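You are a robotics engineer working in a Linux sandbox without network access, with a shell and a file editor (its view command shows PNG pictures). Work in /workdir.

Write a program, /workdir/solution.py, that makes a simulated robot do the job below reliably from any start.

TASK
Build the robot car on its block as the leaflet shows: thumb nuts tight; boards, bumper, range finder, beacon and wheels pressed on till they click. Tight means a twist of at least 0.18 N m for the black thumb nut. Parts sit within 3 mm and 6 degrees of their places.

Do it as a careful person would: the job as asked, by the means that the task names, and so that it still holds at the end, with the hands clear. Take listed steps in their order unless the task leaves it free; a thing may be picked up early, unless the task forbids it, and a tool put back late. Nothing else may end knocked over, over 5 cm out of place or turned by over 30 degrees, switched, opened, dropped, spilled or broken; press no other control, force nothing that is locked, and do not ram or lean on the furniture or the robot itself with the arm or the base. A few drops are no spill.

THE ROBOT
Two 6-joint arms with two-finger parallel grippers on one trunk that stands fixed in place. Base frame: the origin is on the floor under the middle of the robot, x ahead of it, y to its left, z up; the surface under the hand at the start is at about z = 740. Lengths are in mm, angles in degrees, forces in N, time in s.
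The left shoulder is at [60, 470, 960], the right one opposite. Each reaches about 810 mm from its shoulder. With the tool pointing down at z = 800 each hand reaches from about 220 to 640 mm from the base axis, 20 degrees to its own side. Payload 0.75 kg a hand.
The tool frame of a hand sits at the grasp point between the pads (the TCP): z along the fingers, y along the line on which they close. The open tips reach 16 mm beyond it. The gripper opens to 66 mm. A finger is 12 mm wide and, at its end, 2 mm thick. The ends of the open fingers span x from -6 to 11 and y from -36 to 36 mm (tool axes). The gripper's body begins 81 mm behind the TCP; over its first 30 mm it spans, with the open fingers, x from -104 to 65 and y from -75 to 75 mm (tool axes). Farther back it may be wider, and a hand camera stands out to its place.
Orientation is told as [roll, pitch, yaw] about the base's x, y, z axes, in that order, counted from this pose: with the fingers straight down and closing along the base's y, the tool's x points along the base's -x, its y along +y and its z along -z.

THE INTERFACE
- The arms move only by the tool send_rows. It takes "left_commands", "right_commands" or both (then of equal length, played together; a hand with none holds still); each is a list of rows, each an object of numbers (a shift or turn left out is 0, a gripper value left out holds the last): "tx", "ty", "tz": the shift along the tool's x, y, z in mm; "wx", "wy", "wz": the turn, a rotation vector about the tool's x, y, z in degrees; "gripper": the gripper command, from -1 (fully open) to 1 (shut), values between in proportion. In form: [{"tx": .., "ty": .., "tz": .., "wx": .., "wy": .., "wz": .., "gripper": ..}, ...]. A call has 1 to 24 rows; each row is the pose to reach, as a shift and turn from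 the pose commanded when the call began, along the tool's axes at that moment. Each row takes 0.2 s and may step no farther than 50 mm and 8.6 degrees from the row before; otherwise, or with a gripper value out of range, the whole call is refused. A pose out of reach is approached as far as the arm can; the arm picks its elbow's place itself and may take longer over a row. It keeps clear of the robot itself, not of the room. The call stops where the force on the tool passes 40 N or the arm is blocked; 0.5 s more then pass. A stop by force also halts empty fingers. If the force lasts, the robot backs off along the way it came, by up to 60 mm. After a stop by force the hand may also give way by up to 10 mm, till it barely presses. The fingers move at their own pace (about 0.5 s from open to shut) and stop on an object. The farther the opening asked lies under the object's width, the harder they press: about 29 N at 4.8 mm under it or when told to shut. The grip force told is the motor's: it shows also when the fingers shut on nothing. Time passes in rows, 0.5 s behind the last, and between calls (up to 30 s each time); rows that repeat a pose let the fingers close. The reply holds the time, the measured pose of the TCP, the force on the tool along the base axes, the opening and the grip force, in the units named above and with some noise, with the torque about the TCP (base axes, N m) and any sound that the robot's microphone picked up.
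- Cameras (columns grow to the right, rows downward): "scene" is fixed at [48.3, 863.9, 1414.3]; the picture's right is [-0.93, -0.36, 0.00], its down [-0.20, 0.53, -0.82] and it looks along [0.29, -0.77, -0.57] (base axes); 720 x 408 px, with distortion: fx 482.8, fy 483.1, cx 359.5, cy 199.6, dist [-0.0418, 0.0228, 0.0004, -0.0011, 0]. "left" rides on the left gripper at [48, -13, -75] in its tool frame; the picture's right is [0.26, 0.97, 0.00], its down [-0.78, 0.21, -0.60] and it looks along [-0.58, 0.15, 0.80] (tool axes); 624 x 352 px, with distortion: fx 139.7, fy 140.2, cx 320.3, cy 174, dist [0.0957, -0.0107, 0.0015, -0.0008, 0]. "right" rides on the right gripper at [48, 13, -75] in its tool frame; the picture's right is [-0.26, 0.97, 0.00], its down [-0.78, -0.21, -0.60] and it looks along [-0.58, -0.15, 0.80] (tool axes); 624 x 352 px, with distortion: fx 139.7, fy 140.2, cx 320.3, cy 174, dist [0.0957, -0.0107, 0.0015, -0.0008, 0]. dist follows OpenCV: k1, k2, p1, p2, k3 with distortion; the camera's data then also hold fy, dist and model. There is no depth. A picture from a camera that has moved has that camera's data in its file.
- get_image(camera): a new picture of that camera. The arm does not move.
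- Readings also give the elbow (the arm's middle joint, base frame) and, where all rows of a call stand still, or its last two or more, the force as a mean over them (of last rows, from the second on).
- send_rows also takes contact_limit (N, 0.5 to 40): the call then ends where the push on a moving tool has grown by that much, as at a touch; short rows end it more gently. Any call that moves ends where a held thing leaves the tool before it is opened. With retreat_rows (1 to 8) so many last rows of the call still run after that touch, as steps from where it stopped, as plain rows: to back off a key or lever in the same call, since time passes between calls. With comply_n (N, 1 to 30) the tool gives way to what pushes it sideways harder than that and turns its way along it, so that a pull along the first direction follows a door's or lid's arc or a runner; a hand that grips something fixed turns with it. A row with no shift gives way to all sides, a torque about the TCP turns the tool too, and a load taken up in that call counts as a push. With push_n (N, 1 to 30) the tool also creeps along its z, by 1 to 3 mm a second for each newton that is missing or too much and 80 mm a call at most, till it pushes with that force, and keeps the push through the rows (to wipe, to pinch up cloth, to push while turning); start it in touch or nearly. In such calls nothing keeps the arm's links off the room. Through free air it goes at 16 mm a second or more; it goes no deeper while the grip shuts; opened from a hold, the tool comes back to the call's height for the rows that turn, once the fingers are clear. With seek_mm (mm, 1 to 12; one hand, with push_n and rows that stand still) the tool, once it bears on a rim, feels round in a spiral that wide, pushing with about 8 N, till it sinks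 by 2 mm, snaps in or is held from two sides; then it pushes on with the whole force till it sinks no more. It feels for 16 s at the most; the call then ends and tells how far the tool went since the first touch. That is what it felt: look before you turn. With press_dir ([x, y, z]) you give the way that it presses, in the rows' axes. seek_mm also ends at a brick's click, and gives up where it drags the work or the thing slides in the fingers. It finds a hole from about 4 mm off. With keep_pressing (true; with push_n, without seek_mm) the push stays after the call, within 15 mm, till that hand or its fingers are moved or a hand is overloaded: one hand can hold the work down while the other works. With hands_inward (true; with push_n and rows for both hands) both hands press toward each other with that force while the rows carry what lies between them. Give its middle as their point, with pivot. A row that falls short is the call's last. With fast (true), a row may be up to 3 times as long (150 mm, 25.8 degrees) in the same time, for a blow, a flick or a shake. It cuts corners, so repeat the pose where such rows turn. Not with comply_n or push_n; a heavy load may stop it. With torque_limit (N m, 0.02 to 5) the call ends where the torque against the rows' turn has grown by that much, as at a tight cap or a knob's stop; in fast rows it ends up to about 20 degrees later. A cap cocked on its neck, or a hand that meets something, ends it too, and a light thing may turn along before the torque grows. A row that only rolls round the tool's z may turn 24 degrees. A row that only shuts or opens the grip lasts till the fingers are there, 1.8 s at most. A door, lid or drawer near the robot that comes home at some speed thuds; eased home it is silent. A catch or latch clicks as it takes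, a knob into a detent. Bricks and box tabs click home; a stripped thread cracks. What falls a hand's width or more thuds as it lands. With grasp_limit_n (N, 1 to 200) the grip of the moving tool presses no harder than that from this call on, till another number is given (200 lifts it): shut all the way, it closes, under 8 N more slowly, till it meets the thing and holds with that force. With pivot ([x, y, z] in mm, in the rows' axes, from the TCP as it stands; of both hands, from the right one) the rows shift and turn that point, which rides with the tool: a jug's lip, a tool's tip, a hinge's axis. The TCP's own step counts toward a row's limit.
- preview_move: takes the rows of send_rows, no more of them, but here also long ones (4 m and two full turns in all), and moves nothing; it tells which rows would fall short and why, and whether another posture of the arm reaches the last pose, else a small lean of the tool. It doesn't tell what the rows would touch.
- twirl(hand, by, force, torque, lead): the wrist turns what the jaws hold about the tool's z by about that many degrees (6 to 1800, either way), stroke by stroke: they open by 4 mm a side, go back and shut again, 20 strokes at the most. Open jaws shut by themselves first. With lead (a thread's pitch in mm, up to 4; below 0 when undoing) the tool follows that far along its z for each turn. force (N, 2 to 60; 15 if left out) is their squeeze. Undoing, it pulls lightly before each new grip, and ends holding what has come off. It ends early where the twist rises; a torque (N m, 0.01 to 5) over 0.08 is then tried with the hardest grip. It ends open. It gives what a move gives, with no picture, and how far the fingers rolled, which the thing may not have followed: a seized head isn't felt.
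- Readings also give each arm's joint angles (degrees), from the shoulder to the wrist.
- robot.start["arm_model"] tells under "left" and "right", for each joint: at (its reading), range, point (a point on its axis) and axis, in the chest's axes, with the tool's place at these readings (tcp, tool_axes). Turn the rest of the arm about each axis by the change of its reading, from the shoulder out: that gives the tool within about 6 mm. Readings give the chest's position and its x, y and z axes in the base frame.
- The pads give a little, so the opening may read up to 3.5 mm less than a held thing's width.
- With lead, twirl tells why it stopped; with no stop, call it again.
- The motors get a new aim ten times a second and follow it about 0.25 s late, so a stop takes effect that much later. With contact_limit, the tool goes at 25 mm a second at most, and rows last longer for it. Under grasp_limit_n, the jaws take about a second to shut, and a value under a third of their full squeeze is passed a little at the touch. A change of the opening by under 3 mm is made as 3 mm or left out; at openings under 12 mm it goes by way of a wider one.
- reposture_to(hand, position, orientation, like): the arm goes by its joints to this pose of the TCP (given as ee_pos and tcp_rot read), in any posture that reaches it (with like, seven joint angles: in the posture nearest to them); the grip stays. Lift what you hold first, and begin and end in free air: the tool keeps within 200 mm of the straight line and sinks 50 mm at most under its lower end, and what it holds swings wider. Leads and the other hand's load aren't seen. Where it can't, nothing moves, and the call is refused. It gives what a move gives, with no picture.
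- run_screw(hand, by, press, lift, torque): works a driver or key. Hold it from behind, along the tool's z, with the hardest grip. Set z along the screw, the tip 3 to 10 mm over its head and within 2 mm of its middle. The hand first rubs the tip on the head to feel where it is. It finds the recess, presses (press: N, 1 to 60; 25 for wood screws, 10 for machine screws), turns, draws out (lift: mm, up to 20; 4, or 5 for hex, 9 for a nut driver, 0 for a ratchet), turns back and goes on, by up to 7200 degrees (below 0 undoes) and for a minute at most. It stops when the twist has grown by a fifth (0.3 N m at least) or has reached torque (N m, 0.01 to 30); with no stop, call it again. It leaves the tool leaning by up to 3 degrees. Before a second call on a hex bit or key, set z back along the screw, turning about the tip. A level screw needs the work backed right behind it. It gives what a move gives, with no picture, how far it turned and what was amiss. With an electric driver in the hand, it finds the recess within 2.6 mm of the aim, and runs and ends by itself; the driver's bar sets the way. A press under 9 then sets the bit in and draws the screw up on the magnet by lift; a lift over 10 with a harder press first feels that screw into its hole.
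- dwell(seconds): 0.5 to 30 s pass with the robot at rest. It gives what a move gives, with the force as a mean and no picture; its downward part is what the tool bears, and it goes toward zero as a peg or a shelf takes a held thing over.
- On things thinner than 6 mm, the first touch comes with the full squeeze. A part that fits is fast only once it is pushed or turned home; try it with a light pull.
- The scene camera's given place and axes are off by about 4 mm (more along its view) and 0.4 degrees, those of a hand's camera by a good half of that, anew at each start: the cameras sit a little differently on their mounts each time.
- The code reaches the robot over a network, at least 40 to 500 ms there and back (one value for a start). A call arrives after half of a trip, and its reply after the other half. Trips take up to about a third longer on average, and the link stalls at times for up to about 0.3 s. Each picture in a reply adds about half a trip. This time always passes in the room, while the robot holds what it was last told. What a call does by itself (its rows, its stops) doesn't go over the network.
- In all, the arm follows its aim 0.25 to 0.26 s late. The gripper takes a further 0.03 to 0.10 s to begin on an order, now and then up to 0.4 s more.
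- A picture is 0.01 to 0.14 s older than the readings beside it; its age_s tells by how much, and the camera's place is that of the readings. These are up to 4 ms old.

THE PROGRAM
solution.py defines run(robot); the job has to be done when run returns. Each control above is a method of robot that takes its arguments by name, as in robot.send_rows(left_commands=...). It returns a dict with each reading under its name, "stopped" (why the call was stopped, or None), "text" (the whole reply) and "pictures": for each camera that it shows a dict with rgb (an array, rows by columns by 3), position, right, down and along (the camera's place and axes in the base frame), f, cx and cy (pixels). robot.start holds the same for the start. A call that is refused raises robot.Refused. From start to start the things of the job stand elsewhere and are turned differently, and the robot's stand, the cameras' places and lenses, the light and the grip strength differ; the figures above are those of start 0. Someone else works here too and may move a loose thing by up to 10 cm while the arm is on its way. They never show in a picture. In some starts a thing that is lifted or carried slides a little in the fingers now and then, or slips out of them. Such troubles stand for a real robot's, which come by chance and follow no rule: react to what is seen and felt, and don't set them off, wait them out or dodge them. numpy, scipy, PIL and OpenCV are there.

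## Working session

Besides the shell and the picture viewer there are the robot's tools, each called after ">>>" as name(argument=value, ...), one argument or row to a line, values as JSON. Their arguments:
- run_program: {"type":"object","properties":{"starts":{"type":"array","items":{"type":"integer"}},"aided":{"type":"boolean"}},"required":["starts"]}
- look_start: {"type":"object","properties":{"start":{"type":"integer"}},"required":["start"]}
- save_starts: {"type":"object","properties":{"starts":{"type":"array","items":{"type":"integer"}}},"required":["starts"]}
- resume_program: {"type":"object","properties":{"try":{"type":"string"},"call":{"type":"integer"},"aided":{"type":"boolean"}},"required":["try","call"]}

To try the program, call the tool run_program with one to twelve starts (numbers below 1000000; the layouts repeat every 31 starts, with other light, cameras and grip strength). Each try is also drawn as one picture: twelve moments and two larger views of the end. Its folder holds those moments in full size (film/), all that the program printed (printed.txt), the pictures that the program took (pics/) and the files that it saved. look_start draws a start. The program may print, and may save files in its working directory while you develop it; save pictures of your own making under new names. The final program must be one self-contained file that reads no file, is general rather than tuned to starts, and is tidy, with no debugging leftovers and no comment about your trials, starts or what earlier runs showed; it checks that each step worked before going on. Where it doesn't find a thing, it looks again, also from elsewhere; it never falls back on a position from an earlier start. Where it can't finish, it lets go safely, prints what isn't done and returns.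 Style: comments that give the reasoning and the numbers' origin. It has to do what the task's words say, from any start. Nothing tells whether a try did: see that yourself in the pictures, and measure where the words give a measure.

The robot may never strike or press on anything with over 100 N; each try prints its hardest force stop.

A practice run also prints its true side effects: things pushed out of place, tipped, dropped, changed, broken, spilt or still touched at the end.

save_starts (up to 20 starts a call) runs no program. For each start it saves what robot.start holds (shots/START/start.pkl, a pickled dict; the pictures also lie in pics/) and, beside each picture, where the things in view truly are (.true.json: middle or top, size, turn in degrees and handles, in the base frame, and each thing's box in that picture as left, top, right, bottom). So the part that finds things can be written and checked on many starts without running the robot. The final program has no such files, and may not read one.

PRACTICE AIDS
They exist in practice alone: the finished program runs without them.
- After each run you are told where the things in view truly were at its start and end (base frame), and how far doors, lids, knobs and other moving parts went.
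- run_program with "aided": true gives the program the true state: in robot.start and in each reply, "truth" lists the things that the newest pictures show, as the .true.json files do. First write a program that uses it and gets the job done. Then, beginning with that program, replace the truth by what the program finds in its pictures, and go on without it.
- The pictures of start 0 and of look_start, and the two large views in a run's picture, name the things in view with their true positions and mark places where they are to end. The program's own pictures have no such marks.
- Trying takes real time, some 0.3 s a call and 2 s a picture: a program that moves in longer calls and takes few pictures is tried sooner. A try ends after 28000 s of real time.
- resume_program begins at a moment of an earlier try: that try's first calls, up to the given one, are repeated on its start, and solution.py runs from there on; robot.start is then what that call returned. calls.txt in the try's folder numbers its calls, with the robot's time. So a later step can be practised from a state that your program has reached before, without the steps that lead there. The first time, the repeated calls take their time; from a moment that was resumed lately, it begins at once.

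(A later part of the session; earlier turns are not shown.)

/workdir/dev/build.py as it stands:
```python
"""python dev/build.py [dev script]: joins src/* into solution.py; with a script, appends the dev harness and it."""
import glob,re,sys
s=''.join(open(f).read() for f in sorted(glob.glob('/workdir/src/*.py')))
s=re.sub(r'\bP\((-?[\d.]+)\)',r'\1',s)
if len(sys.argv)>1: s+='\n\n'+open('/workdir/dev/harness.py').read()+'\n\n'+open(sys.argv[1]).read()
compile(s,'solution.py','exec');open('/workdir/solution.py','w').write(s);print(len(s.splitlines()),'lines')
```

>>> run_program(
  starts=[47,48,49,50,51,52],
)

```text
start 47: the program ran to its end; ended at 2047 s after 857 calls; force stops 0; side effects: none; picture: runs/068_start47/film.png
truly, at the start (base frame, mm): drive motor middle [621.0, 220.0, 751.0], turned 151.0 degrees; drive motor middle [613.0, -49.0, 751.0], turned 12.0 degrees; motor clamp middle [591.0, 479.0, 749.0], turned -111.0 degrees; cell pack middle [250.0, 193.0, 755.0], turned -16.0 degrees; short spacer middle [569.0, -111.0, 746.0], turned -14.0 degrees; long spacer middle [530.0, -128.0, 760.0], turned -142.0 degrees; car deck middle [604.0, -332.0, 771.0], turned -96.0 degrees; purple battery middle [319.0, 216.0, 763.0], turned 154.0 degrees; kit wheel middle [495.0, 287.0, 773.0], turned 101.0 degrees; kit wheel middle [627.0, -154.0, 773.0], turned 85.0 degrees; driver board middle [362.0, 462.0, 755.0], turned -84.0 degrees; bumper middle [518.0, 373.0, 750.0], turned 26.0 degrees; black thumb nut middle [535.0, -57.0, 747.0], turned -76.0 degrees; black thumb nut middle [458.0, 172.0, 747.0], turned 146.0 degrees; kit breadboard middle [343.0, -75.0, 745.0], turned 28.0 degrees; controller board middle [601.0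, -227.0, 750.0], turned 178.0 degrees
truly, at the end (base frame, mm): drive motor middle [570.0, 95.0, 795.0], turned 10.0 degrees; drive motor middle [570.0, 5.0, 795.0], turned 169.0 degrees; motor clamp middle [587.0, 50.0, 809.0], turned -90.0 degrees; cell pack middle [517.0, 51.0, 799.0], turned 90.0 degrees; car deck middle [512.0, 51.0, 834.0], turned -90.0 degrees; purple battery middle [613.0, 51.0, 850.0], turned -90.0 degrees; kit wheel middle [591.0, 120.0, 795.0], turned -179.0 degrees; kit wheel middle [592.0, -19.0, 795.0], turned 1.0 degrees; driver board middle [471.0, 51.0, 799.0], turned -90.0 degrees; bumper middle [408.0, 51.0, 794.0], turned -91.0 degrees; black thumb nut middle [437.0, 51.0, 835.0], turned -105.0 degrees; black thumb nut middle [587.0, 50.0, 834.0], turned 73.0 degrees; kit breadboard middle [476.0, 50.0, 832.0], turned -90.0 degrees; controller board middle [539.0, 50.0, 838.0], turned -91.0 degrees; range finder middle [408.0, 50.0, 842.0], turned -89.0 degrees; beacon middle [438.0, 20.0, 844.0], turned -168.0 degrees
The front nut took a twist of 0.41 N m.
The rear nut took a twist of 0.30 N m.
The car is built.

start 48: the program ran to its end; ended at 2378 s after 873 calls; force stops 0; side effects: none; picture: runs/068_start48/film.png
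truly, at the start (base frame, mm): drive motor middle [625.0, 155.0, 751.0], turned -165.0 degrees; drive motor middle [597.0, -102.0, 751.0], turned 24.0 degrees; motor clamp middle [354.0, 425.0, 749.0], turned 132.0 degrees; cell pack middle [307.0, 35.0, 755.0], turned 85.0 degrees; short spacer middle [671.0, 409.0, 746.0], turned -167.0 degrees; long spacer middle [404.0, 272.0, 760.0], turned -167.0 degrees; car deck middle [437.0, -296.0, 771.0], turned -85.0 degrees; purple battery middle [462.0, 213.0, 763.0], turned 151.0 degrees; kit wheel middle [505.0, 286.0, 773.0], turned 89.0 degrees; kit wheel middle [605.0, -195.0, 773.0], turned 101.0 degrees; driver board middle [574.0, 355.0, 755.0], turned -144.0 degrees; bumper middle [437.0, 522.0, 750.0], turned 88.0 degrees; black thumb nut middle [415.0, -118.0, 747.0], turned 40.0 degrees; black thumb nut middle [343.0, 149.0, 747.0], turned 146.0 degrees; kit breadboard middle [696.0, -267.0, 745.0], turned -117.0 degrees; controller board middle [502.0, -156.0, 750.0], turned 170.0 degrees
truly, at the end (base frame, mm): drive motor middle [570.0, 94.0, 795.0], turned 22.0 degrees; drive motor middle [570.0, 5.0, 795.0], turned 166.0 degrees; motor clamp middle [587.0, 50.0, 809.0], turned 92.0 degrees; cell pack middle [517.0, 50.0, 799.0], turned 90.0 degrees; car deck middle [512.0, 50.0, 834.0], turned -90.0 degrees; purple battery middle [613.0, 50.0, 850.0], turned -90.0 degrees; kit wheel middle [591.0, 119.0, 795.0], turned 180.0 degrees; kit wheel middle [591.0, -20.0, 795.0], turned 0.0 degrees; driver board middle [471.0, 50.0, 799.0], turned -90.0 degrees; bumper middle [408.0, 50.0, 794.0], turned -92.0 degrees; black thumb nut middle [587.0, 49.0, 834.0], turned -74.0 degrees; black thumb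 nut middle [437.0, 50.0, 835.0], turned 139.0 degrees; kit breadboard middle [476.0, 50.0, 832.0], turned -90.0 degrees; controller board middle [539.0, 49.0, 838.0], turned -89.0 degrees; range finder middle [408.0, 50.0, 842.0], turned -90.0 degrees; beacon middle [437.0, 20.0, 844.0], turned -168.0 degrees
Trouble: the jaws didn't get the front nut.
The front nut took a twist of 0.28 N m.
The rear nut took a twist of 0.28 N m.
The car is built.

start 49: the program ran to its end; ended at 2290 s after 1031 calls; force stops 0; side effects: none; picture: runs/068_start49/film.png
truly, at the start (base frame, mm): drive motor middle [601.0, 137.0, 751.0], turned 178.0 degrees; drive motor middle [583.0, -167.0, 751.0], turned 5.0 degrees; motor clamp middle [282.0, 32.0, 749.0], turned 130.0 degrees; cell pack middle [223.0, 135.0, 755.0], turned -173.0 degrees; short spacer middle [644.0, 358.0, 746.0], turned -135.0 degrees; long spacer middle [554.0, 256.0, 760.0], turned 43.0 degrees; car deck middle [566.0, -389.0, 771.0], turned -103.0 degrees; purple battery middle [470.0, 382.0, 763.0], turned -64.0 degrees; kit wheel middle [516.0, 201.0, 773.0], turned 57.0 degrees; kit wheel middle [560.0, -257.0, 773.0], turned 59.0 degrees; driver board middle [417.0, 199.0, 755.0], turned 53.0 degrees; bumper middle [296.0, 259.0, 750.0], turned 116.0 degrees; black thumb nut middle [424.0, -101.0, 747.0], turned 151.0 degrees; black thumb nut middle [500.0, 135.0, 747.0], turned 69.0 degrees; kit breadboard middle [672.0, -253.0, 745.0], turned -34.0 degrees; controller board middle [364.0, -336.0, 750.0], turned 38.0 degrees
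truly, at the end (base frame, mm): drive motor middle [570.0, 45.0, 795.0], turned 5.0 degrees; drive motor middle [569.0, -44.0, 795.0], turned 165.0 degrees; motor clamp middle [587.0, 0.0, 809.0], turned -92.0 degrees; cell pack middle [517.0, 1.0, 799.0], turned -90.0 degrees; car deck middle [511.0, 1.0, 834.0], turned -90.0 degrees; purple battery middle [612.0, 1.0, 850.0], turned -90.0 degrees; kit wheel middle [591.0, 70.0, 795.0], turned 0.0 degrees; kit wheel middle [591.0, -69.0, 795.0], turned -1.0 degrees; driver board middle [471.0, 1.0, 799.0], turned -89.0 degrees; bumper middle [408.0, 1.0, 794.0], turned -91.0 degrees; black thumb nut middle [587.0, 0.0, 834.0], turned -46.0 degrees; black thumb nut middle [437.0, 1.0, 835.0], turned -16.0 degrees; kit breadboard middle [476.0, 1.0, 832.0], turned -89.0 degrees; controller board middle [539.0, 0.0, 838.0], turned -89.0 degrees; range finder middle [407.0, 0.0, 842.0], turned -89.0 degrees; beacon middle [437.0, -29.0, 844.0], turned -64.0 degrees
The front nut took a twist of 0.35 N m.
The rear nut took a twist of 0.31 N m.
Trouble: the left wheel fell out of the jaws.
Trouble: the left wheel is caught.
The car is built.

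start 50: the program ran to its end; ended at 2053 s after 804 calls; force stops 0; side effects: none; picture: runs/068_start50/film.png
truly, at the start (base frame, mm): drive motor middle [528.0, 138.0, 751.0], turned 178.0 degrees; drive motor middle [497.0, -216.0, 751.0], turned 3.0 degrees; motor clamp middle [348.0, 174.0, 749.0], turned 173.0 degrees; cell pack middle [439.0, 326.0, 755.0], turned 9.0 degrees; short spacer middle [420.0, 389.0, 746.0], turned -107.0 degrees; long spacer middle [451.0, 162.0, 760.0], turned 40.0 degrees; car deck middle [536.0, -395.0, 771.0], turned -79.0 degrees; purple battery middle [244.0, 64.0, 763.0], turned 90.0 degrees; kit wheel middle [638.0, 148.0, 773.0], turned 106.0 degrees; kit wheel middle [627.0, -292.0, 773.0], turned 71.0 degrees; driver board middle [318.0, 331.0, 755.0], turned 139.0 degrees; bumper middle [551.0, 297.0, 750.0], turned -14.0 degrees; black thumb nut middle [426.0, -146.0, 747.0], turned 171.0 degrees; black thumb nut middle [320.0, -402.0, 747.0], turned -144.0 degrees; kit breadboard middle [306.0, 58.0, 745.0], turned -59.0 degrees; controller board middle [281.0, -67.0, 750.0], turned 45.0 degrees
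truly, at the end (base frame, mm): drive motor middle [570.0, -5.0, 795.0], turned 15.0 degrees; drive motor middle [569.0, -95.0, 795.0], turned 166.0 degrees; motor clamp middle [587.0, -50.0, 809.0], turned 90.0 degrees; cell pack middle [517.0, -50.0, 799.0], turned 90.0 degrees; car deck middle [511.0, -49.0, 834.0], turned -90.0 degrees; purple battery middle [613.0, -49.0, 850.0], turned 90.0 degrees; kit wheel middle [591.0, 20.0, 795.0], turned 4.0 degrees; kit wheel middle [591.0, -119.0, 795.0], turned 1.0 degrees; bumper middle [408.0, -49.0, 794.0], turned -91.0 degrees; black thumb nut middle [437.0, -49.0, 835.0], turned 120.0 degrees; black thumb nut middle [587.0, -50.0, 834.0], turned -126.0 degrees; kit breadboard middle [476.0, -49.0, 832.0], turned -90.0 degrees; controller board middle [539.0, -50.0, 837.0], turned -89.0 degrees; range finder middle [408.0, -49.0, 842.0], turned -91.0 degrees; beacon middle [437.0, -79.0, 844.0], turned -85.0 degrees; car chassis middle [512.0, -50.0, 802.0], turned -90.0 degrees
The front nut took a twist of 0.33 N m.
The rear nut took a twist of 0.39 N m.
The car is built.

start 51: the program ran to its end; ended at 1793 s after 839 calls; force stops 0; side effects: none; picture: runs/068_start51/film.png
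truly, at the start (base frame, mm): drive motor middle [606.0, 94.0, 751.0], turned 179.0 degrees; drive motor middle [618.0, -214.0, 751.0], turned -1.0 degrees; motor clamp middle [361.0, 155.0, 749.0], turned 96.0 degrees; cell pack middle [301.0, 262.0, 755.0], turned 44.0 degrees; short spacer middle [349.0, 25.0, 746.0], turned 31.0 degrees; long spacer middle [454.0, -172.0, 760.0], turned -33.0 degrees; car deck middle [598.0, -437.0, 771.0], turned -113.0 degrees; purple battery middle [366.0, 358.0, 763.0], turned -54.0 degrees; kit wheel middle [565.0, 168.0, 773.0], turned 86.0 degrees; kit wheel middle [655.0, -278.0, 773.0], turned 124.0 degrees; driver board middle [477.0, 205.0, 755.0], turned -40.0 degrees; bumper middle [569.0, 370.0, 750.0], turned 126.0 degrees; black thumb nut middle [284.0, -291.0, 747.0], turned 111.0 degrees; black thumb nut middle [347.0, -330.0, 747.0], turned 168.0 degrees; kit breadboard middle [373.0, -219.0, 745.0], turned -89.0 degrees; controller board middle [460.0, -267.0, 750.0], turned -98.0 degrees
truly, at the end (base frame, mm): drive motor middle [570.0, -5.0, 795.0], turned 19.0 degrees; drive motor middle [570.0, -94.0, 795.0], turned 164.0 degrees; motor clamp middle [587.0, -49.0, 809.0], turned 90.0 degrees; cell pack middle [518.0, -50.0, 799.0], turned 90.0 degrees; car deck middle [512.0, -49.0, 834.0], turned -90.0 degrees; purple battery middle [614.0, -49.0, 850.0], turned 90.0 degrees; kit wheel middle [591.0, 20.0, 795.0], turned -179.0 degrees; kit wheel middle [592.0, -119.0, 795.0], turned 179.0 degrees; driver board middle [471.0, -50.0, 799.0], turned -90.0 degrees; bumper middle [408.0, -49.0, 794.0], turned -91.0 degrees; black thumb nut middle [587.0, -50.0, 834.0], turned 178.0 degrees; black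 thumb nut middle [437.0, -50.0, 835.0], turned -12.0 degrees; kit breadboard middle [477.0, -49.0, 832.0], turned -90.0 degrees; controller board middle [540.0, -50.0, 837.0], turned -90.0 degrees; range finder middle [408.0, -50.0, 842.0], turned -90.0 degrees; beacon middle [438.0, -79.0, 844.0], turned 80.0 degrees
Trouble: the left motor isn't where it was.
The front nut took a twist of 0.46 N m.
The rear nut took a twist of 0.34 N m.
The car is built.

start 52: the program ran to its end; ended at 2151 s after 1015 calls; force stops 0; side effects: none; picture: runs/068_start52/film.png
truly, at the start (base frame, mm): drive motor middle [602.0, 80.0, 751.0], turned -159.0 degrees; drive motor middle [546.0, -186.0, 751.0], turned -7.0 degrees; motor clamp middle [463.0, 44.0, 749.0], turned -10.0 degrees; cell pack middle [279.0, 144.0, 755.0], turned 19.0 degrees; short spacer middle [350.0, 210.0, 746.0], turned -24.0 degrees; long spacer middle [266.0, -220.0, 760.0], turned -35.0 degrees; car deck middle [483.0, -433.0, 771.0], turned -99.0 degrees; purple battery middle [469.0, 97.0, 763.0], turned 103.0 degrees; kit wheel middle [617.0, 196.0, 773.0], turned 74.0 degrees; kit wheel middle [641.0, -269.0, 773.0], turned 101.0 degrees; driver board middle [508.0, 227.0, 755.0], turned 131.0 degrees; bumper middle [337.0, 46.0, 750.0], turned -106.0 degrees; black thumb nut middle [478.0, -173.0, 747.0], turned 157.0 degrees; black thumb nut middle [738.0, -275.0, 747.0], turned -67.0 degrees; kit breadboard middle [335.0, -145.0, 745.0], turned -85.0 degrees; controller board middle [495.0, -290.0, 750.0], turned -39.0 degrees
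truly, at the end (base frame, mm): drive motor middle [570.0, -5.0, 795.0], turned 14.0 degrees; drive motor middle [569.0, -94.0, 795.0], turned 163.0 degrees; motor clamp middle [587.0, -50.0, 809.0], turned -90.0 degrees; car deck middle [512.0, -49.0, 834.0], turned -90.0 degrees; purple battery middle [613.0, -49.0, 850.0], turned 90.0 degrees; kit wheel middle [591.0, 20.0, 795.0], turned -180.0 degrees; kit wheel middle [591.0, -119.0, 795.0], turned 0.0 degrees; bumper middle [408.0, -49.0, 794.0], turned -91.0 degrees; black thumb nut middle [437.0, -49.0, 835.0], turned 75.0 degrees; black thumb nut middle [587.0, -50.0, 834.0], turned 124.0 degrees; kit breadboard middle [476.0, -49.0, 832.0], turned -90.0 degrees; controller board middle [539.0, -50.0, 837.0], turned -90.0 degrees; range finder middle [408.0, -49.0, 842.0], turned -90.0 degrees; beacon middle [437.0, -79.0, 844.0], turned -86.0 degrees; car chassis middle [512.0, -50.0, 802.0], turned -90.0 degrees; deck rest middle [478.0, -432.0, 750.0], turned -98.0 degrees
Trouble: the left motor has slid too far in the jaws.
Trouble: the left motor isn't where it was.
The front nut took a twist of 0.37 N m.
The rear nut took a twist of 0.30 N m.
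Trouble: the range finder isn't where it was.
The car is built.
```

```bash
cd /workdir && wc -l src/*.py && ls runs | tail -20
```

```text
   170 src/a_geometry.py
   227 src/b_models.py
   272 src/c_vision.py
   222 src/d_search.py
   303 src/e_arm.py
   192 src/f_kit.py
   229 src/g_bench.py
   233 src/h_plan.py
   406 src/i_move.py
   430 src/j_build.py
  2684 total
065_start37
065_start38
065_start39
065_start53
066_start37
066_start40
066_start41
066_start42
066_start53
067_start43
067_start44
067_start45
067_start53
067_start68
068_start47
068_start48
068_start49
068_start50
068_start51
068_start52
```

```bash
cd /workdir && cat dev/final.py && cat dev/s.sh && cat tmp/full.py
```

```text
"""python dev/final.py: src/* without the dev lines -> solution.py, with checks for unused names and long lines."""
import ast,glob,re,collections
s=''.join(open(f).read() for f in sorted(glob.glob('/workdir/src/*.py')))
s=re.sub(r'\bP\((-?[\d.]+)\)',r'\1',s)
lines=s.split('\n');drop=set()
for n in ast.walk(ast.parse(s)):
    if isinstance(n,ast.Expr):
        v=n.value.body if isinstance(n.value,ast.IfExp) else n.value
        if isinstance(v,ast.Call) and getattr(v.func,'id','') in('note','debug','checkpoint'): drop|=set(range(n.lineno-1,n.end_lineno))
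for k,l in enumerate(lines):
    if l.endswith('# dev'):
        drop.add(k)
        if l.lstrip().startswith('def '): drop.add(k-1)
s='\n'.join(l for k,l in enumerate(lines) if k not in drop)
tree=ast.parse(s);open('/workdir/solution.py','w').write(s);print(len(s.splitlines()),'lines')
for k,l in enumerate(s.split('\n'),1):
    if len(l)>120: print('long',k,len(l),l.strip()[:60])
loads=collections.Counter(n.id for n in ast.walk(tree) if isinstance(n,ast.Name) and isinstance(n.ctx,ast.Load))
attrs=collections.Counter(n.attr for n in ast.walk(tree) if isinstance(n,ast.Attribute) and isinstance(n.ctx,ast.Load))
for n in ast.walk(tree):
    if isinstance(n,(ast.FunctionDef,ast.ClassDef)) and not loads[n.name]+attrs[n.name] and n.name not in('run','__init__'): print('unused def',n.name)
    if isinstance(n,ast.Attribute) and isinstance(n.ctx,ast.Store) and not attrs[n.attr]: print('unused attr',n.attr)
    if isinstance(n,ast.FunctionDef):
        used={m.id for m in ast.walk(n) if isinstance(m,ast.Name) and isinstance(m.ctx,ast.Load)}
        names={m.id for m in ast.walk(n) if isinstance(m,ast.Name) and isinstance(m.ctx,ast.Store)}|{a.arg for a in n.args.args}
        for x in names-used-{'_','self'}: print('unused in',n.name,x)
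for n in tree.body:
    if isinstance(n,ast.Assign):
        for m in ast.walk(n.targets[0]):
            if isinstance(m,ast.Name) and not loads[m.id]: print('unused global',m.id)
import builtins
known={m.id for m in ast.walk(tree) if isinstance(m,ast.Name) and isinstance(m.ctx,ast.Store)}|{a.arg for a in ast.walk(tree) if isinstance(a,ast.arg)}|{n.name for n in ast.walk(tree) if isinstance(n,(ast.FunctionDef,ast.ClassDef,ast.ExceptHandler))}|{(a.asname or a.name) for a in ast.walk(tree) if isinstance(a,ast.alias)}|set(dir(builtins))
print('undefined',set(loads)-known)
#!/bin/bash
# summary of the runs with this prefix (default: newest)
p=${1:-$(ls /workdir/runs | tail -1 | cut -c1-3)}
for d in /workdir/runs/${p}*; do echo "== $(basename $d) $(grep checkpoint $d/notes.txt | tail -1)"; grep -E "TROUBLE|FAILED|DONE|SLID|^room|^travel|FLIP|STRAYED|RIVAL|^lies" $d/notes.txt | cut -c1-140
awk '/^peck/{n++} /^placed/{printf "%s:%d ", substr($2,1,5), n; n=0} END{print ""}' $d/notes.txt; done
_run=run
def run(robot):
    import traceback
    build=Builder.build
    def logged(b):
        try: build(b);note('DONE')
        except Exception as e: note('FAILED',e,'' if isinstance(e,Failed) else traceback.format_exc());raise
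    Builder.build=logged
    _run(Proxy(robot))
```

```bash
cd /workdir && bash dev/s.sh 068; python dev/final.py; cp solution.py tmp/clean_b.py; python dev/build.py tmp/full.py
```

```text
== 068_start47 == checkpoint 844 right wheel
travel left 0.17 12.74 -0.70 [250.  -8. 778.] [392.  72. 873.]
FLIP -35.25
DONE
left:1 right:3 cell:1 motor:1 long:3 short:1 deck:4 front:1 front:0 rear:1 rear:0 batte:5 
== 068_start48 == checkpoint 860 right wheel
travel left 0.00 20.00 -0.70 [565. 360. 781.] [463.  55. 823.]
TROUBLE the jaws didn't get the front nut
lies front nut True 1.73 [309.  87. 748.] [0. 0. 1.] 0.46
DONE
left:1 right:1 cell:1 motor:1 long:3 short:1 deck:1 front:1 front:0 rear:2 rear:0 batte:3 
== 068_start49 == checkpoint 1018 right wheel
travel left 0.00 20.00 -0.70 [405. 211. 778.] [447.  15. 822.]
SLID left wheel 0.35 [0.69 0.34] [ 4.95  1.26  9.23 -1.05 13.35  1.22] 0.00
TROUBLE the left wheel fell out of the jaws
lies left wheel True 0.81 [574.  86. 795.] [0.86 0.01 0.5 ] 22.39
TROUBLE the left wheel is caught
lies left wheel True 0.98 [583.  90. 773.] [-0.21 -0.    0.98] 0.80
DONE
left:1 right:1 cell:1 motor:1 long:6 short:2 deck:5 front:1 front:0 rear:1 rear:0 batte:3 
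== 068_start50 == checkpoint 791 right wheel
travel right 0.00 20.00 -0.70 [ 316. -242.  780.] [272. -37. 791.]
DONE
left:1 right:1 cell:1 motor:1 long:3 short:1 deck:1 front:1 front:0 rear:1 rear:0 batte:3 
== 068_start51 == checkpoint 826 right wheel
TROUBLE the left motor isn't where it was
lies left motor True 1.12 [530.  87. 751.] [-0.  0.  1.] 0.08
DONE
left:3 right:1 cell:1 motor:1 long:3 short:1 deck:3 front:1 front:0 rear:1 rear:0 batte:3 
== 068_start52 == checkpoint 1002 right wheel
room 6.41 [-50.67  72.72  20.    25.49  69.31 117.32]
TROUBLE the left motor has slid too far in the jaws
FLIP -372.95
lies left motor True 1.05 [659.  -9. 751.] [ 0.  0. -1.] -0.06
TROUBLE the left motor isn't where it was
lies left motor True 0.99 [261. -19. 751.] [-0. -0.  1.] 0.19
travel right 0.00 20.00 -0.70 [267.  29. 784.] [476. -66. 824.]
TROUBLE the range finder isn't where it was
lies range finder True 1.27 [ 335. -160.  749.] [1. 0. 0.] -0.01
DONE
left:1 right:1 cell:1 motor:1 long:3 short:1 deck:1 front:1 front:0 rear:15 rear:0 batte:4 
2640 lines
undefined set()
2774 lines
```

>>> run_program(
  starts=[62,63,64,65,66,67],
)

```text
start 62: the program ran to its end; ended at 1857 s after 864 calls; force stops 0; side effects: none; picture: runs/069_start62/film.png
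truly, at the start (base frame, mm): drive motor middle [639.0, 153.0, 751.0], turned 177.0 degrees; drive motor middle [642.0, -95.0, 751.0], turned 15.0 degrees; motor clamp middle [462.0, 391.0, 749.0], turned 33.0 degrees; cell pack middle [495.0, 210.0, 755.0], turned -124.0 degrees; short spacer middle [257.0, 252.0, 746.0], turned 70.0 degrees; long spacer middle [313.0, 29.0, 760.0], turned 120.0 degrees; car deck middle [513.0, -357.0, 771.0], turned -94.0 degrees; purple battery middle [457.0, 310.0, 763.0], turned -150.0 degrees; kit wheel middle [622.0, 246.0, 773.0], turned 86.0 degrees; kit wheel middle [579.0, -195.0, 773.0], turned 79.0 degrees; driver board middle [492.0, 471.0, 755.0], turned -84.0 degrees; bumper middle [604.0, 332.0, 750.0], turned 68.0 degrees; black thumb nut middle [251.0, -74.0, 747.0], turned -42.0 degrees; black thumb nut middle [498.0, -38.0, 747.0], turned 72.0 degrees; kit breadboard middle [478.0, -125.0, 745.0], turned -87.0 degrees; controller board middle [468.0, -232.0, 750.0], turned -30.0 degrees
truly, at the end (base frame, mm): drive motor middle [570.0, 94.0, 795.0], turned 11.0 degrees; drive motor middle [570.0, 5.0, 795.0], turned 163.0 degrees; motor clamp middle [587.0, 49.0, 809.0], turned -91.0 degrees; cell pack middle [518.0, 50.0, 799.0], turned 90.0 degrees; car deck middle [512.0, 50.0, 834.0], turned -90.0 degrees; purple battery middle [614.0, 51.0, 850.0], turned -90.0 degrees; kit wheel middle [591.0, 119.0, 795.0], turned -180.0 degrees; kit wheel middle [591.0, -20.0, 795.0], turned 0.0 degrees; driver board middle [471.0, 49.0, 799.0], turned -91.0 degrees; bumper middle [408.0, 49.0, 794.0], turned -91.0 degrees; black thumb nut middle [587.0, 50.0, 834.0], turned -64.0 degrees; black thumb nut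 middle [437.0, 49.0, 835.0], turned 42.0 degrees; kit breadboard middle [477.0, 49.0, 832.0], turned -89.0 degrees; controller board middle [540.0, 49.0, 837.0], turned -90.0 degrees; range finder middle [409.0, 49.0, 842.0], turned -89.0 degrees; beacon middle [438.0, 19.0, 844.0], turned -86.0 degrees
Trouble: the driver board isn't where it was.
The front nut took a twist of 0.37 N m.
The rear nut took a twist of 0.33 N m.
Trouble: the controller board isn't where it was.
The car is built.

start 63: the program ran to its end; ended at 2254 s after 945 calls; force stops 0; side effects: none; picture: runs/069_start63/film.png
truly, at the start (base frame, mm): drive motor middle [597.0, 78.0, 751.0], turned 173.0 degrees; drive motor middle [595.0, -166.0, 751.0], turned -10.0 degrees; motor clamp middle [421.0, 56.0, 749.0], turned -70.0 degrees; cell pack middle [320.0, 140.0, 755.0], turned 15.0 degrees; short spacer middle [264.0, 2.0, 746.0], turned 125.0 degrees; long spacer middle [532.0, -205.0, 760.0], turned 170.0 degrees; car deck middle [465.0, -426.0, 771.0], turned -91.0 degrees; purple battery middle [361.0, 229.0, 763.0], turned -107.0 degrees; kit wheel middle [592.0, 182.0, 773.0], turned 107.0 degrees; kit wheel middle [595.0, -281.0, 773.0], turned 76.0 degrees; driver board middle [504.0, 198.0, 755.0], turned 19.0 degrees; bumper middle [358.0, -141.0, 751.0], turned -128.0 degrees; black thumb nut middle [521.0, 74.0, 747.0], turned 122.0 degrees; black thumb nut middle [684.0, -313.0, 747.0], turned -119.0 degrees; kit breadboard middle [243.0, -217.0, 745.0], turned 14.0 degrees; controller board middle [503.0, -288.0, 750.0], turned -98.0 degrees
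truly, at the end (base frame, mm): drive motor middle [569.0, -6.0, 795.0], turned 15.0 degrees; drive motor middle [569.0, -95.0, 795.0], turned 161.0 degrees; motor clamp middle [586.0, -51.0, 809.0], turned -90.0 degrees; cell pack middle [517.0, -51.0, 799.0], turned 90.0 degrees; long spacer middle [436.0, -50.0, 804.0], turned 146.0 degrees; car deck middle [512.0, -50.0, 834.0], turned -90.0 degrees; purple battery middle [613.0, -50.0, 850.0], turned 90.0 degrees; kit wheel middle [591.0, 19.0, 795.0], turned -180.0 degrees; kit wheel middle [590.0, -120.0, 795.0], turned 0.0 degrees; driver board middle [471.0, -50.0, 799.0], turned -91.0 degrees; bumper middle [408.0, -50.0, 794.0], turned -89.0 degrees; black thumb nut middle [437.0, -50.0, 835.0], turned 49.0 degrees; black thumb nut middle [587.0, -50.0, 834.0], turned 62.0 degrees; kit breadboard middle [476.0, -50.0, 832.0], turned -90.0 degrees; controller board middle [539.0, -51.0, 837.0], turned -90.0 degrees; range finder middle [408.0, -50.0, 842.0], turned -91.0 degrees
Trouble: the short spacer isn't where it was.
The front nut took a twist of 0.38 N m.
The rear nut took a twist of 0.31 N m.
Trouble: the left wheel doesn't show where it should be in the jaws.
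The car is built.

start 64: the program ran to its end; ended at 1968 s after 860 calls; force stops 0; side effects: none; picture: runs/069_start64/film.png
truly, at the start (base frame, mm): drive motor middle [552.0, 239.0, 751.0], turned -161.0 degrees; drive motor middle [504.0, -138.0, 751.0], turned -9.0 degrees; motor clamp middle [423.0, 495.0, 749.0], turned -68.0 degrees; cell pack middle [470.0, 284.0, 755.0], turned 76.0 degrees; short spacer middle [423.0, -44.0, 746.0], turned -148.0 degrees; long spacer middle [336.0, -78.0, 760.0], turned 138.0 degrees; car deck middle [464.0, -319.0, 771.0], turned -87.0 degrees; purple battery middle [506.0, 408.0, 763.0], turned -33.0 degrees; kit wheel middle [697.0, 245.0, 773.0], turned 67.0 degrees; kit wheel middle [596.0, -137.0, 773.0], turned 88.0 degrees; driver board middle [532.0, 489.0, 755.0], turned -14.0 degrees; bumper middle [579.0, 343.0, 750.0], turned -127.0 degrees; black thumb nut middle [539.0, 138.0, 747.0], turned 4.0 degrees; black thumb nut middle [473.0, -42.0, 747.0], turned -145.0 degrees; kit breadboard middle [570.0, -201.0, 745.0], turned -178.0 degrees; controller board middle [412.0, -128.0, 750.0], turned -83.0 degrees
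truly, at the end (base frame, mm): drive motor middle [569.0, 94.0, 795.0], turned 12.0 degrees; drive motor middle [568.0, 4.0, 795.0], turned 165.0 degrees; motor clamp middle [586.0, 50.0, 809.0], turned -91.0 degrees; cell pack middle [517.0, 49.0, 799.0], turned 90.0 degrees; car deck middle [511.0, 50.0, 834.0], turned -90.0 degrees; purple battery middle [613.0, 50.0, 850.0], turned -90.0 degrees; kit wheel middle [591.0, 119.0, 795.0], turned 5.0 degrees; kit wheel middle [590.0, -20.0, 795.0], turned 1.0 degrees; driver board middle [471.0, 50.0, 799.0], turned -90.0 degrees; bumper middle [408.0, 50.0, 794.0], turned -91.0 degrees; black thumb nut middle [587.0, 49.0, 834.0], turned -71.0 degrees; black thumb nut middle [437.0, 50.0, 835.0], turned 135.0 degrees; kit breadboard middle [476.0, 50.0, 832.0], turned -90.0 degrees; controller board middle [539.0, 49.0, 837.0], turned -91.0 degrees; range finder middle [407.0, 50.0, 842.0], turned -90.0 degrees; beacon middle [437.0, 20.0, 844.0], turned -107.0 degrees
The front nut took a twist of 0.36 N m.
The rear nut took a twist of 0.30 N m.
Trouble: the left wheel fell out of the jaws.
The car is built.

start 65: the program ran to its end; ended at 2387 s after 970 calls; force stops 1, the hardest at 40 N; side effects: none; picture: runs/069_start65/film.png
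truly, at the start (base frame, mm): drive motor middle [505.0, 70.0, 751.0], turned -155.0 degrees; drive motor middle [557.0, -218.0, 751.0], turned 9.0 degrees; motor clamp middle [380.0, 217.0, 749.0], turned 165.0 degrees; cell pack middle [481.0, 251.0, 755.0], turned 69.0 degrees; short spacer middle [560.0, -130.0, 746.0], turned -157.0 degrees; long spacer middle [503.0, 173.0, 760.0], turned -116.0 degrees; car deck middle [546.0, -458.0, 771.0], turned -66.0 degrees; purple battery middle [508.0, 345.0, 763.0], turned 5.0 degrees; kit wheel middle [658.0, 139.0, 773.0], turned 77.0 degrees; kit wheel middle [603.0, -292.0, 773.0], turned 123.0 degrees; driver board middle [596.0, 214.0, 755.0], turned -36.0 degrees; bumper middle [651.0, 312.0, 750.0], turned 18.0 degrees; black thumb nut middle [605.0, 36.0, 747.0], turned -139.0 degrees; black thumb nut middle [291.0, -42.0, 747.0], turned 111.0 degrees; kit breadboard middle [313.0, -138.0, 745.0], turned 83.0 degrees; controller board middle [458.0, -274.0, 750.0], turned -117.0 degrees
truly, at the end (base frame, mm): drive motor middle [570.0, -5.0, 795.0], turned 14.0 degrees; drive motor middle [569.0, -95.0, 795.0], turned 163.0 degrees; motor clamp middle [587.0, -51.0, 809.0], turned 90.0 degrees; cell pack middle [517.0, -50.0, 799.0], turned 90.0 degrees; car deck middle [511.0, -50.0, 834.0], turned -90.0 degrees; purple battery middle [613.0, -50.0, 850.0], turned -90.0 degrees; kit wheel middle [592.0, 19.0, 795.0], turned 0.0 degrees; kit wheel middle [591.0, -120.0, 795.0], turned 0.0 degrees; bumper middle [408.0, -49.0, 794.0], turned -91.0 degrees; black thumb nut middle [437.0, -50.0, 835.0], turned 135.0 degrees; black thumb nut middle [587.0, -50.0, 834.0], turned -109.0 degrees; kit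 breadboard middle [476.0, -50.0, 832.0], turned -90.0 degrees; controller board middle [541.0, -46.0, 840.0], turned -101.0 degrees; range finder middle [408.0, -50.0, 842.0], turned -90.0 degrees; beacon middle [437.0, -80.0, 844.0], turned -79.0 degrees; car chassis middle [512.0, -50.0, 802.0], turned -90.0 degrees
The front nut took a twist of 0.42 N m.
The rear nut took a twist of 0.49 N m.
Trouble: the left wheel doesn't show where it should be in the jaws.
Trouble: the left wheel doesn't show where it should be in the jaws.
The car is built.

start 66: the program ran to its end; ended at 2308 s after 965 calls; force stops 0; side effects: none; picture: runs/069_start66/film.png
truly, at the start (base frame, mm): drive motor middle [550.0, 125.0, 751.0], turned -154.0 degrees; drive motor middle [599.0, -192.0, 751.0], turned -1.0 degrees; motor clamp middle [527.0, 263.0, 749.0], turned -70.0 degrees; cell pack middle [229.0, 111.0, 755.0], turned 85.0 degrees; short spacer middle [305.0, 82.0, 746.0], turned -130.0 degrees; long spacer middle [431.0, -182.0, 760.0], turned 27.0 degrees; car deck middle [514.0, -429.0, 771.0], turned -92.0 degrees; purple battery middle [305.0, 323.0, 763.0], turned -142.0 degrees; kit wheel middle [487.0, 55.0, 773.0], turned 90.0 degrees; kit wheel middle [691.0, -242.0, 773.0], turned 91.0 degrees; driver board middle [494.0, 387.0, 755.0], turned 133.0 degrees; bumper middle [380.0, 87.0, 750.0], turned -92.0 degrees; black thumb nut middle [495.0, -144.0, 747.0], turned 128.0 degrees; black thumb nut middle [311.0, -299.0, 747.0], turned 150.0 degrees; kit breadboard middle [331.0, -158.0, 745.0], turned 135.0 degrees; controller board middle [497.0, -233.0, 750.0], turned 86.0 degrees
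truly, at the end (base frame, mm): drive motor middle [570.0, -5.0, 795.0], turned 15.0 degrees; drive motor middle [569.0, -95.0, 795.0], turned 164.0 degrees; motor clamp middle [587.0, -49.0, 809.0], turned -91.0 degrees; cell pack middle [517.0, -50.0, 799.0], turned 90.0 degrees; car deck middle [512.0, -49.0, 834.0], turned -90.0 degrees; purple battery middle [614.0, -49.0, 850.0], turned 90.0 degrees; kit wheel middle [591.0, 20.0, 795.0], turned -180.0 degrees; kit wheel middle [591.0, -119.0, 795.0], turned -180.0 degrees; driver board middle [471.0, -50.0, 799.0], turned -91.0 degrees; bumper middle [408.0, -49.0, 794.0], turned -91.0 degrees; black thumb nut middle [437.0, -49.0, 835.0], turned 46.0 degrees; black thumb nut middle [587.0, -50.0, 834.0], turned 103.0 degrees; kit breadboard middle [477.0, -49.0, 832.0], turned -90.0 degrees; controller board middle [540.0, -50.0, 837.0], turned -90.0 degrees; range finder middle [409.0, -49.0, 842.0], turned -90.0 degrees; beacon middle [438.0, -79.0, 844.0], turned -83.0 degrees
Trouble: the left motor isn't where it was.
The front nut took a twist of 0.36 N m.
The rear nut took a twist of 0.38 N m.
The car is built.

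start 67: the program ran to its end; ended at 2441 s after 1062 calls; force stops 3, the hardest at 40 N; side effects: none; picture: runs/069_start67/film.png
truly, at the start (base frame, mm): drive motor middle [632.0, 171.0, 751.0], turned -161.0 degrees; drive motor middle [590.0, -53.0, 751.0], turned 5.0 degrees; motor clamp middle [348.0, 182.0, 749.0], turned -117.0 degrees; cell pack middle [430.0, 158.0, 755.0], turned -17.0 degrees; short spacer middle [562.0, 486.0, 746.0], turned -13.0 degrees; long spacer middle [455.0, 287.0, 760.0], turned -10.0 degrees; car deck middle [526.0, -312.0, 771.0], turned -90.0 degrees; purple battery middle [257.0, 290.0, 763.0], turned 4.0 degrees; kit wheel middle [621.0, 249.0, 773.0], turned 86.0 degrees; kit wheel middle [544.0, -186.0, 773.0], turned 114.0 degrees; driver board middle [483.0, 345.0, 755.0], turned -162.0 degrees; bumper middle [318.0, 435.0, 750.0], turned -152.0 degrees; black thumb nut middle [419.0, -183.0, 747.0], turned 155.0 degrees; black thumb nut middle [467.0, -32.0, 747.0], turned 123.0 degrees; kit breadboard middle [283.0, -128.0, 745.0], turned 151.0 degrees; controller board middle [313.0, -240.0, 750.0], turned -44.0 degrees
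truly, at the end (base frame, mm): drive motor middle [569.0, 95.0, 795.0], turned 14.0 degrees; drive motor middle [569.0, 5.0, 795.0], turned 159.0 degrees; motor clamp middle [586.0, 50.0, 809.0], turned -91.0 degrees; cell pack middle [517.0, 50.0, 799.0], turned -90.0 degrees; car deck middle [512.0, 50.0, 834.0], turned -90.0 degrees; purple battery middle [613.0, 50.0, 850.0], turned -90.0 degrees; kit wheel middle [590.0, 120.0, 795.0], turned 180.0 degrees; kit wheel middle [590.0, -19.0, 795.0], turned 0.0 degrees; driver board middle [470.0, 50.0, 799.0], turned -90.0 degrees; bumper middle [407.0, 50.0, 794.0], turned -91.0 degrees; black thumb nut middle [586.0, 50.0, 834.0], turned -31.0 degrees; black thumb nut middle [436.0, 50.0, 835.0], turned 59.0 degrees; kit breadboard middle [476.0, 50.0, 832.0], turned -90.0 degrees; controller board middle [539.0, 49.0, 837.0], turned -91.0 degrees; range finder middle [408.0, 50.0, 842.0], turned -90.0 degrees; beacon middle [437.0, 20.0, 844.0], turned -164.0 degrees
The front nut took a twist of 0.34 N m.
The rear nut took a twist of 0.29 N m.
Trouble: the controller board doesn't click.
Trouble: the left arm was stopped (out of reach).
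The car is built.
```

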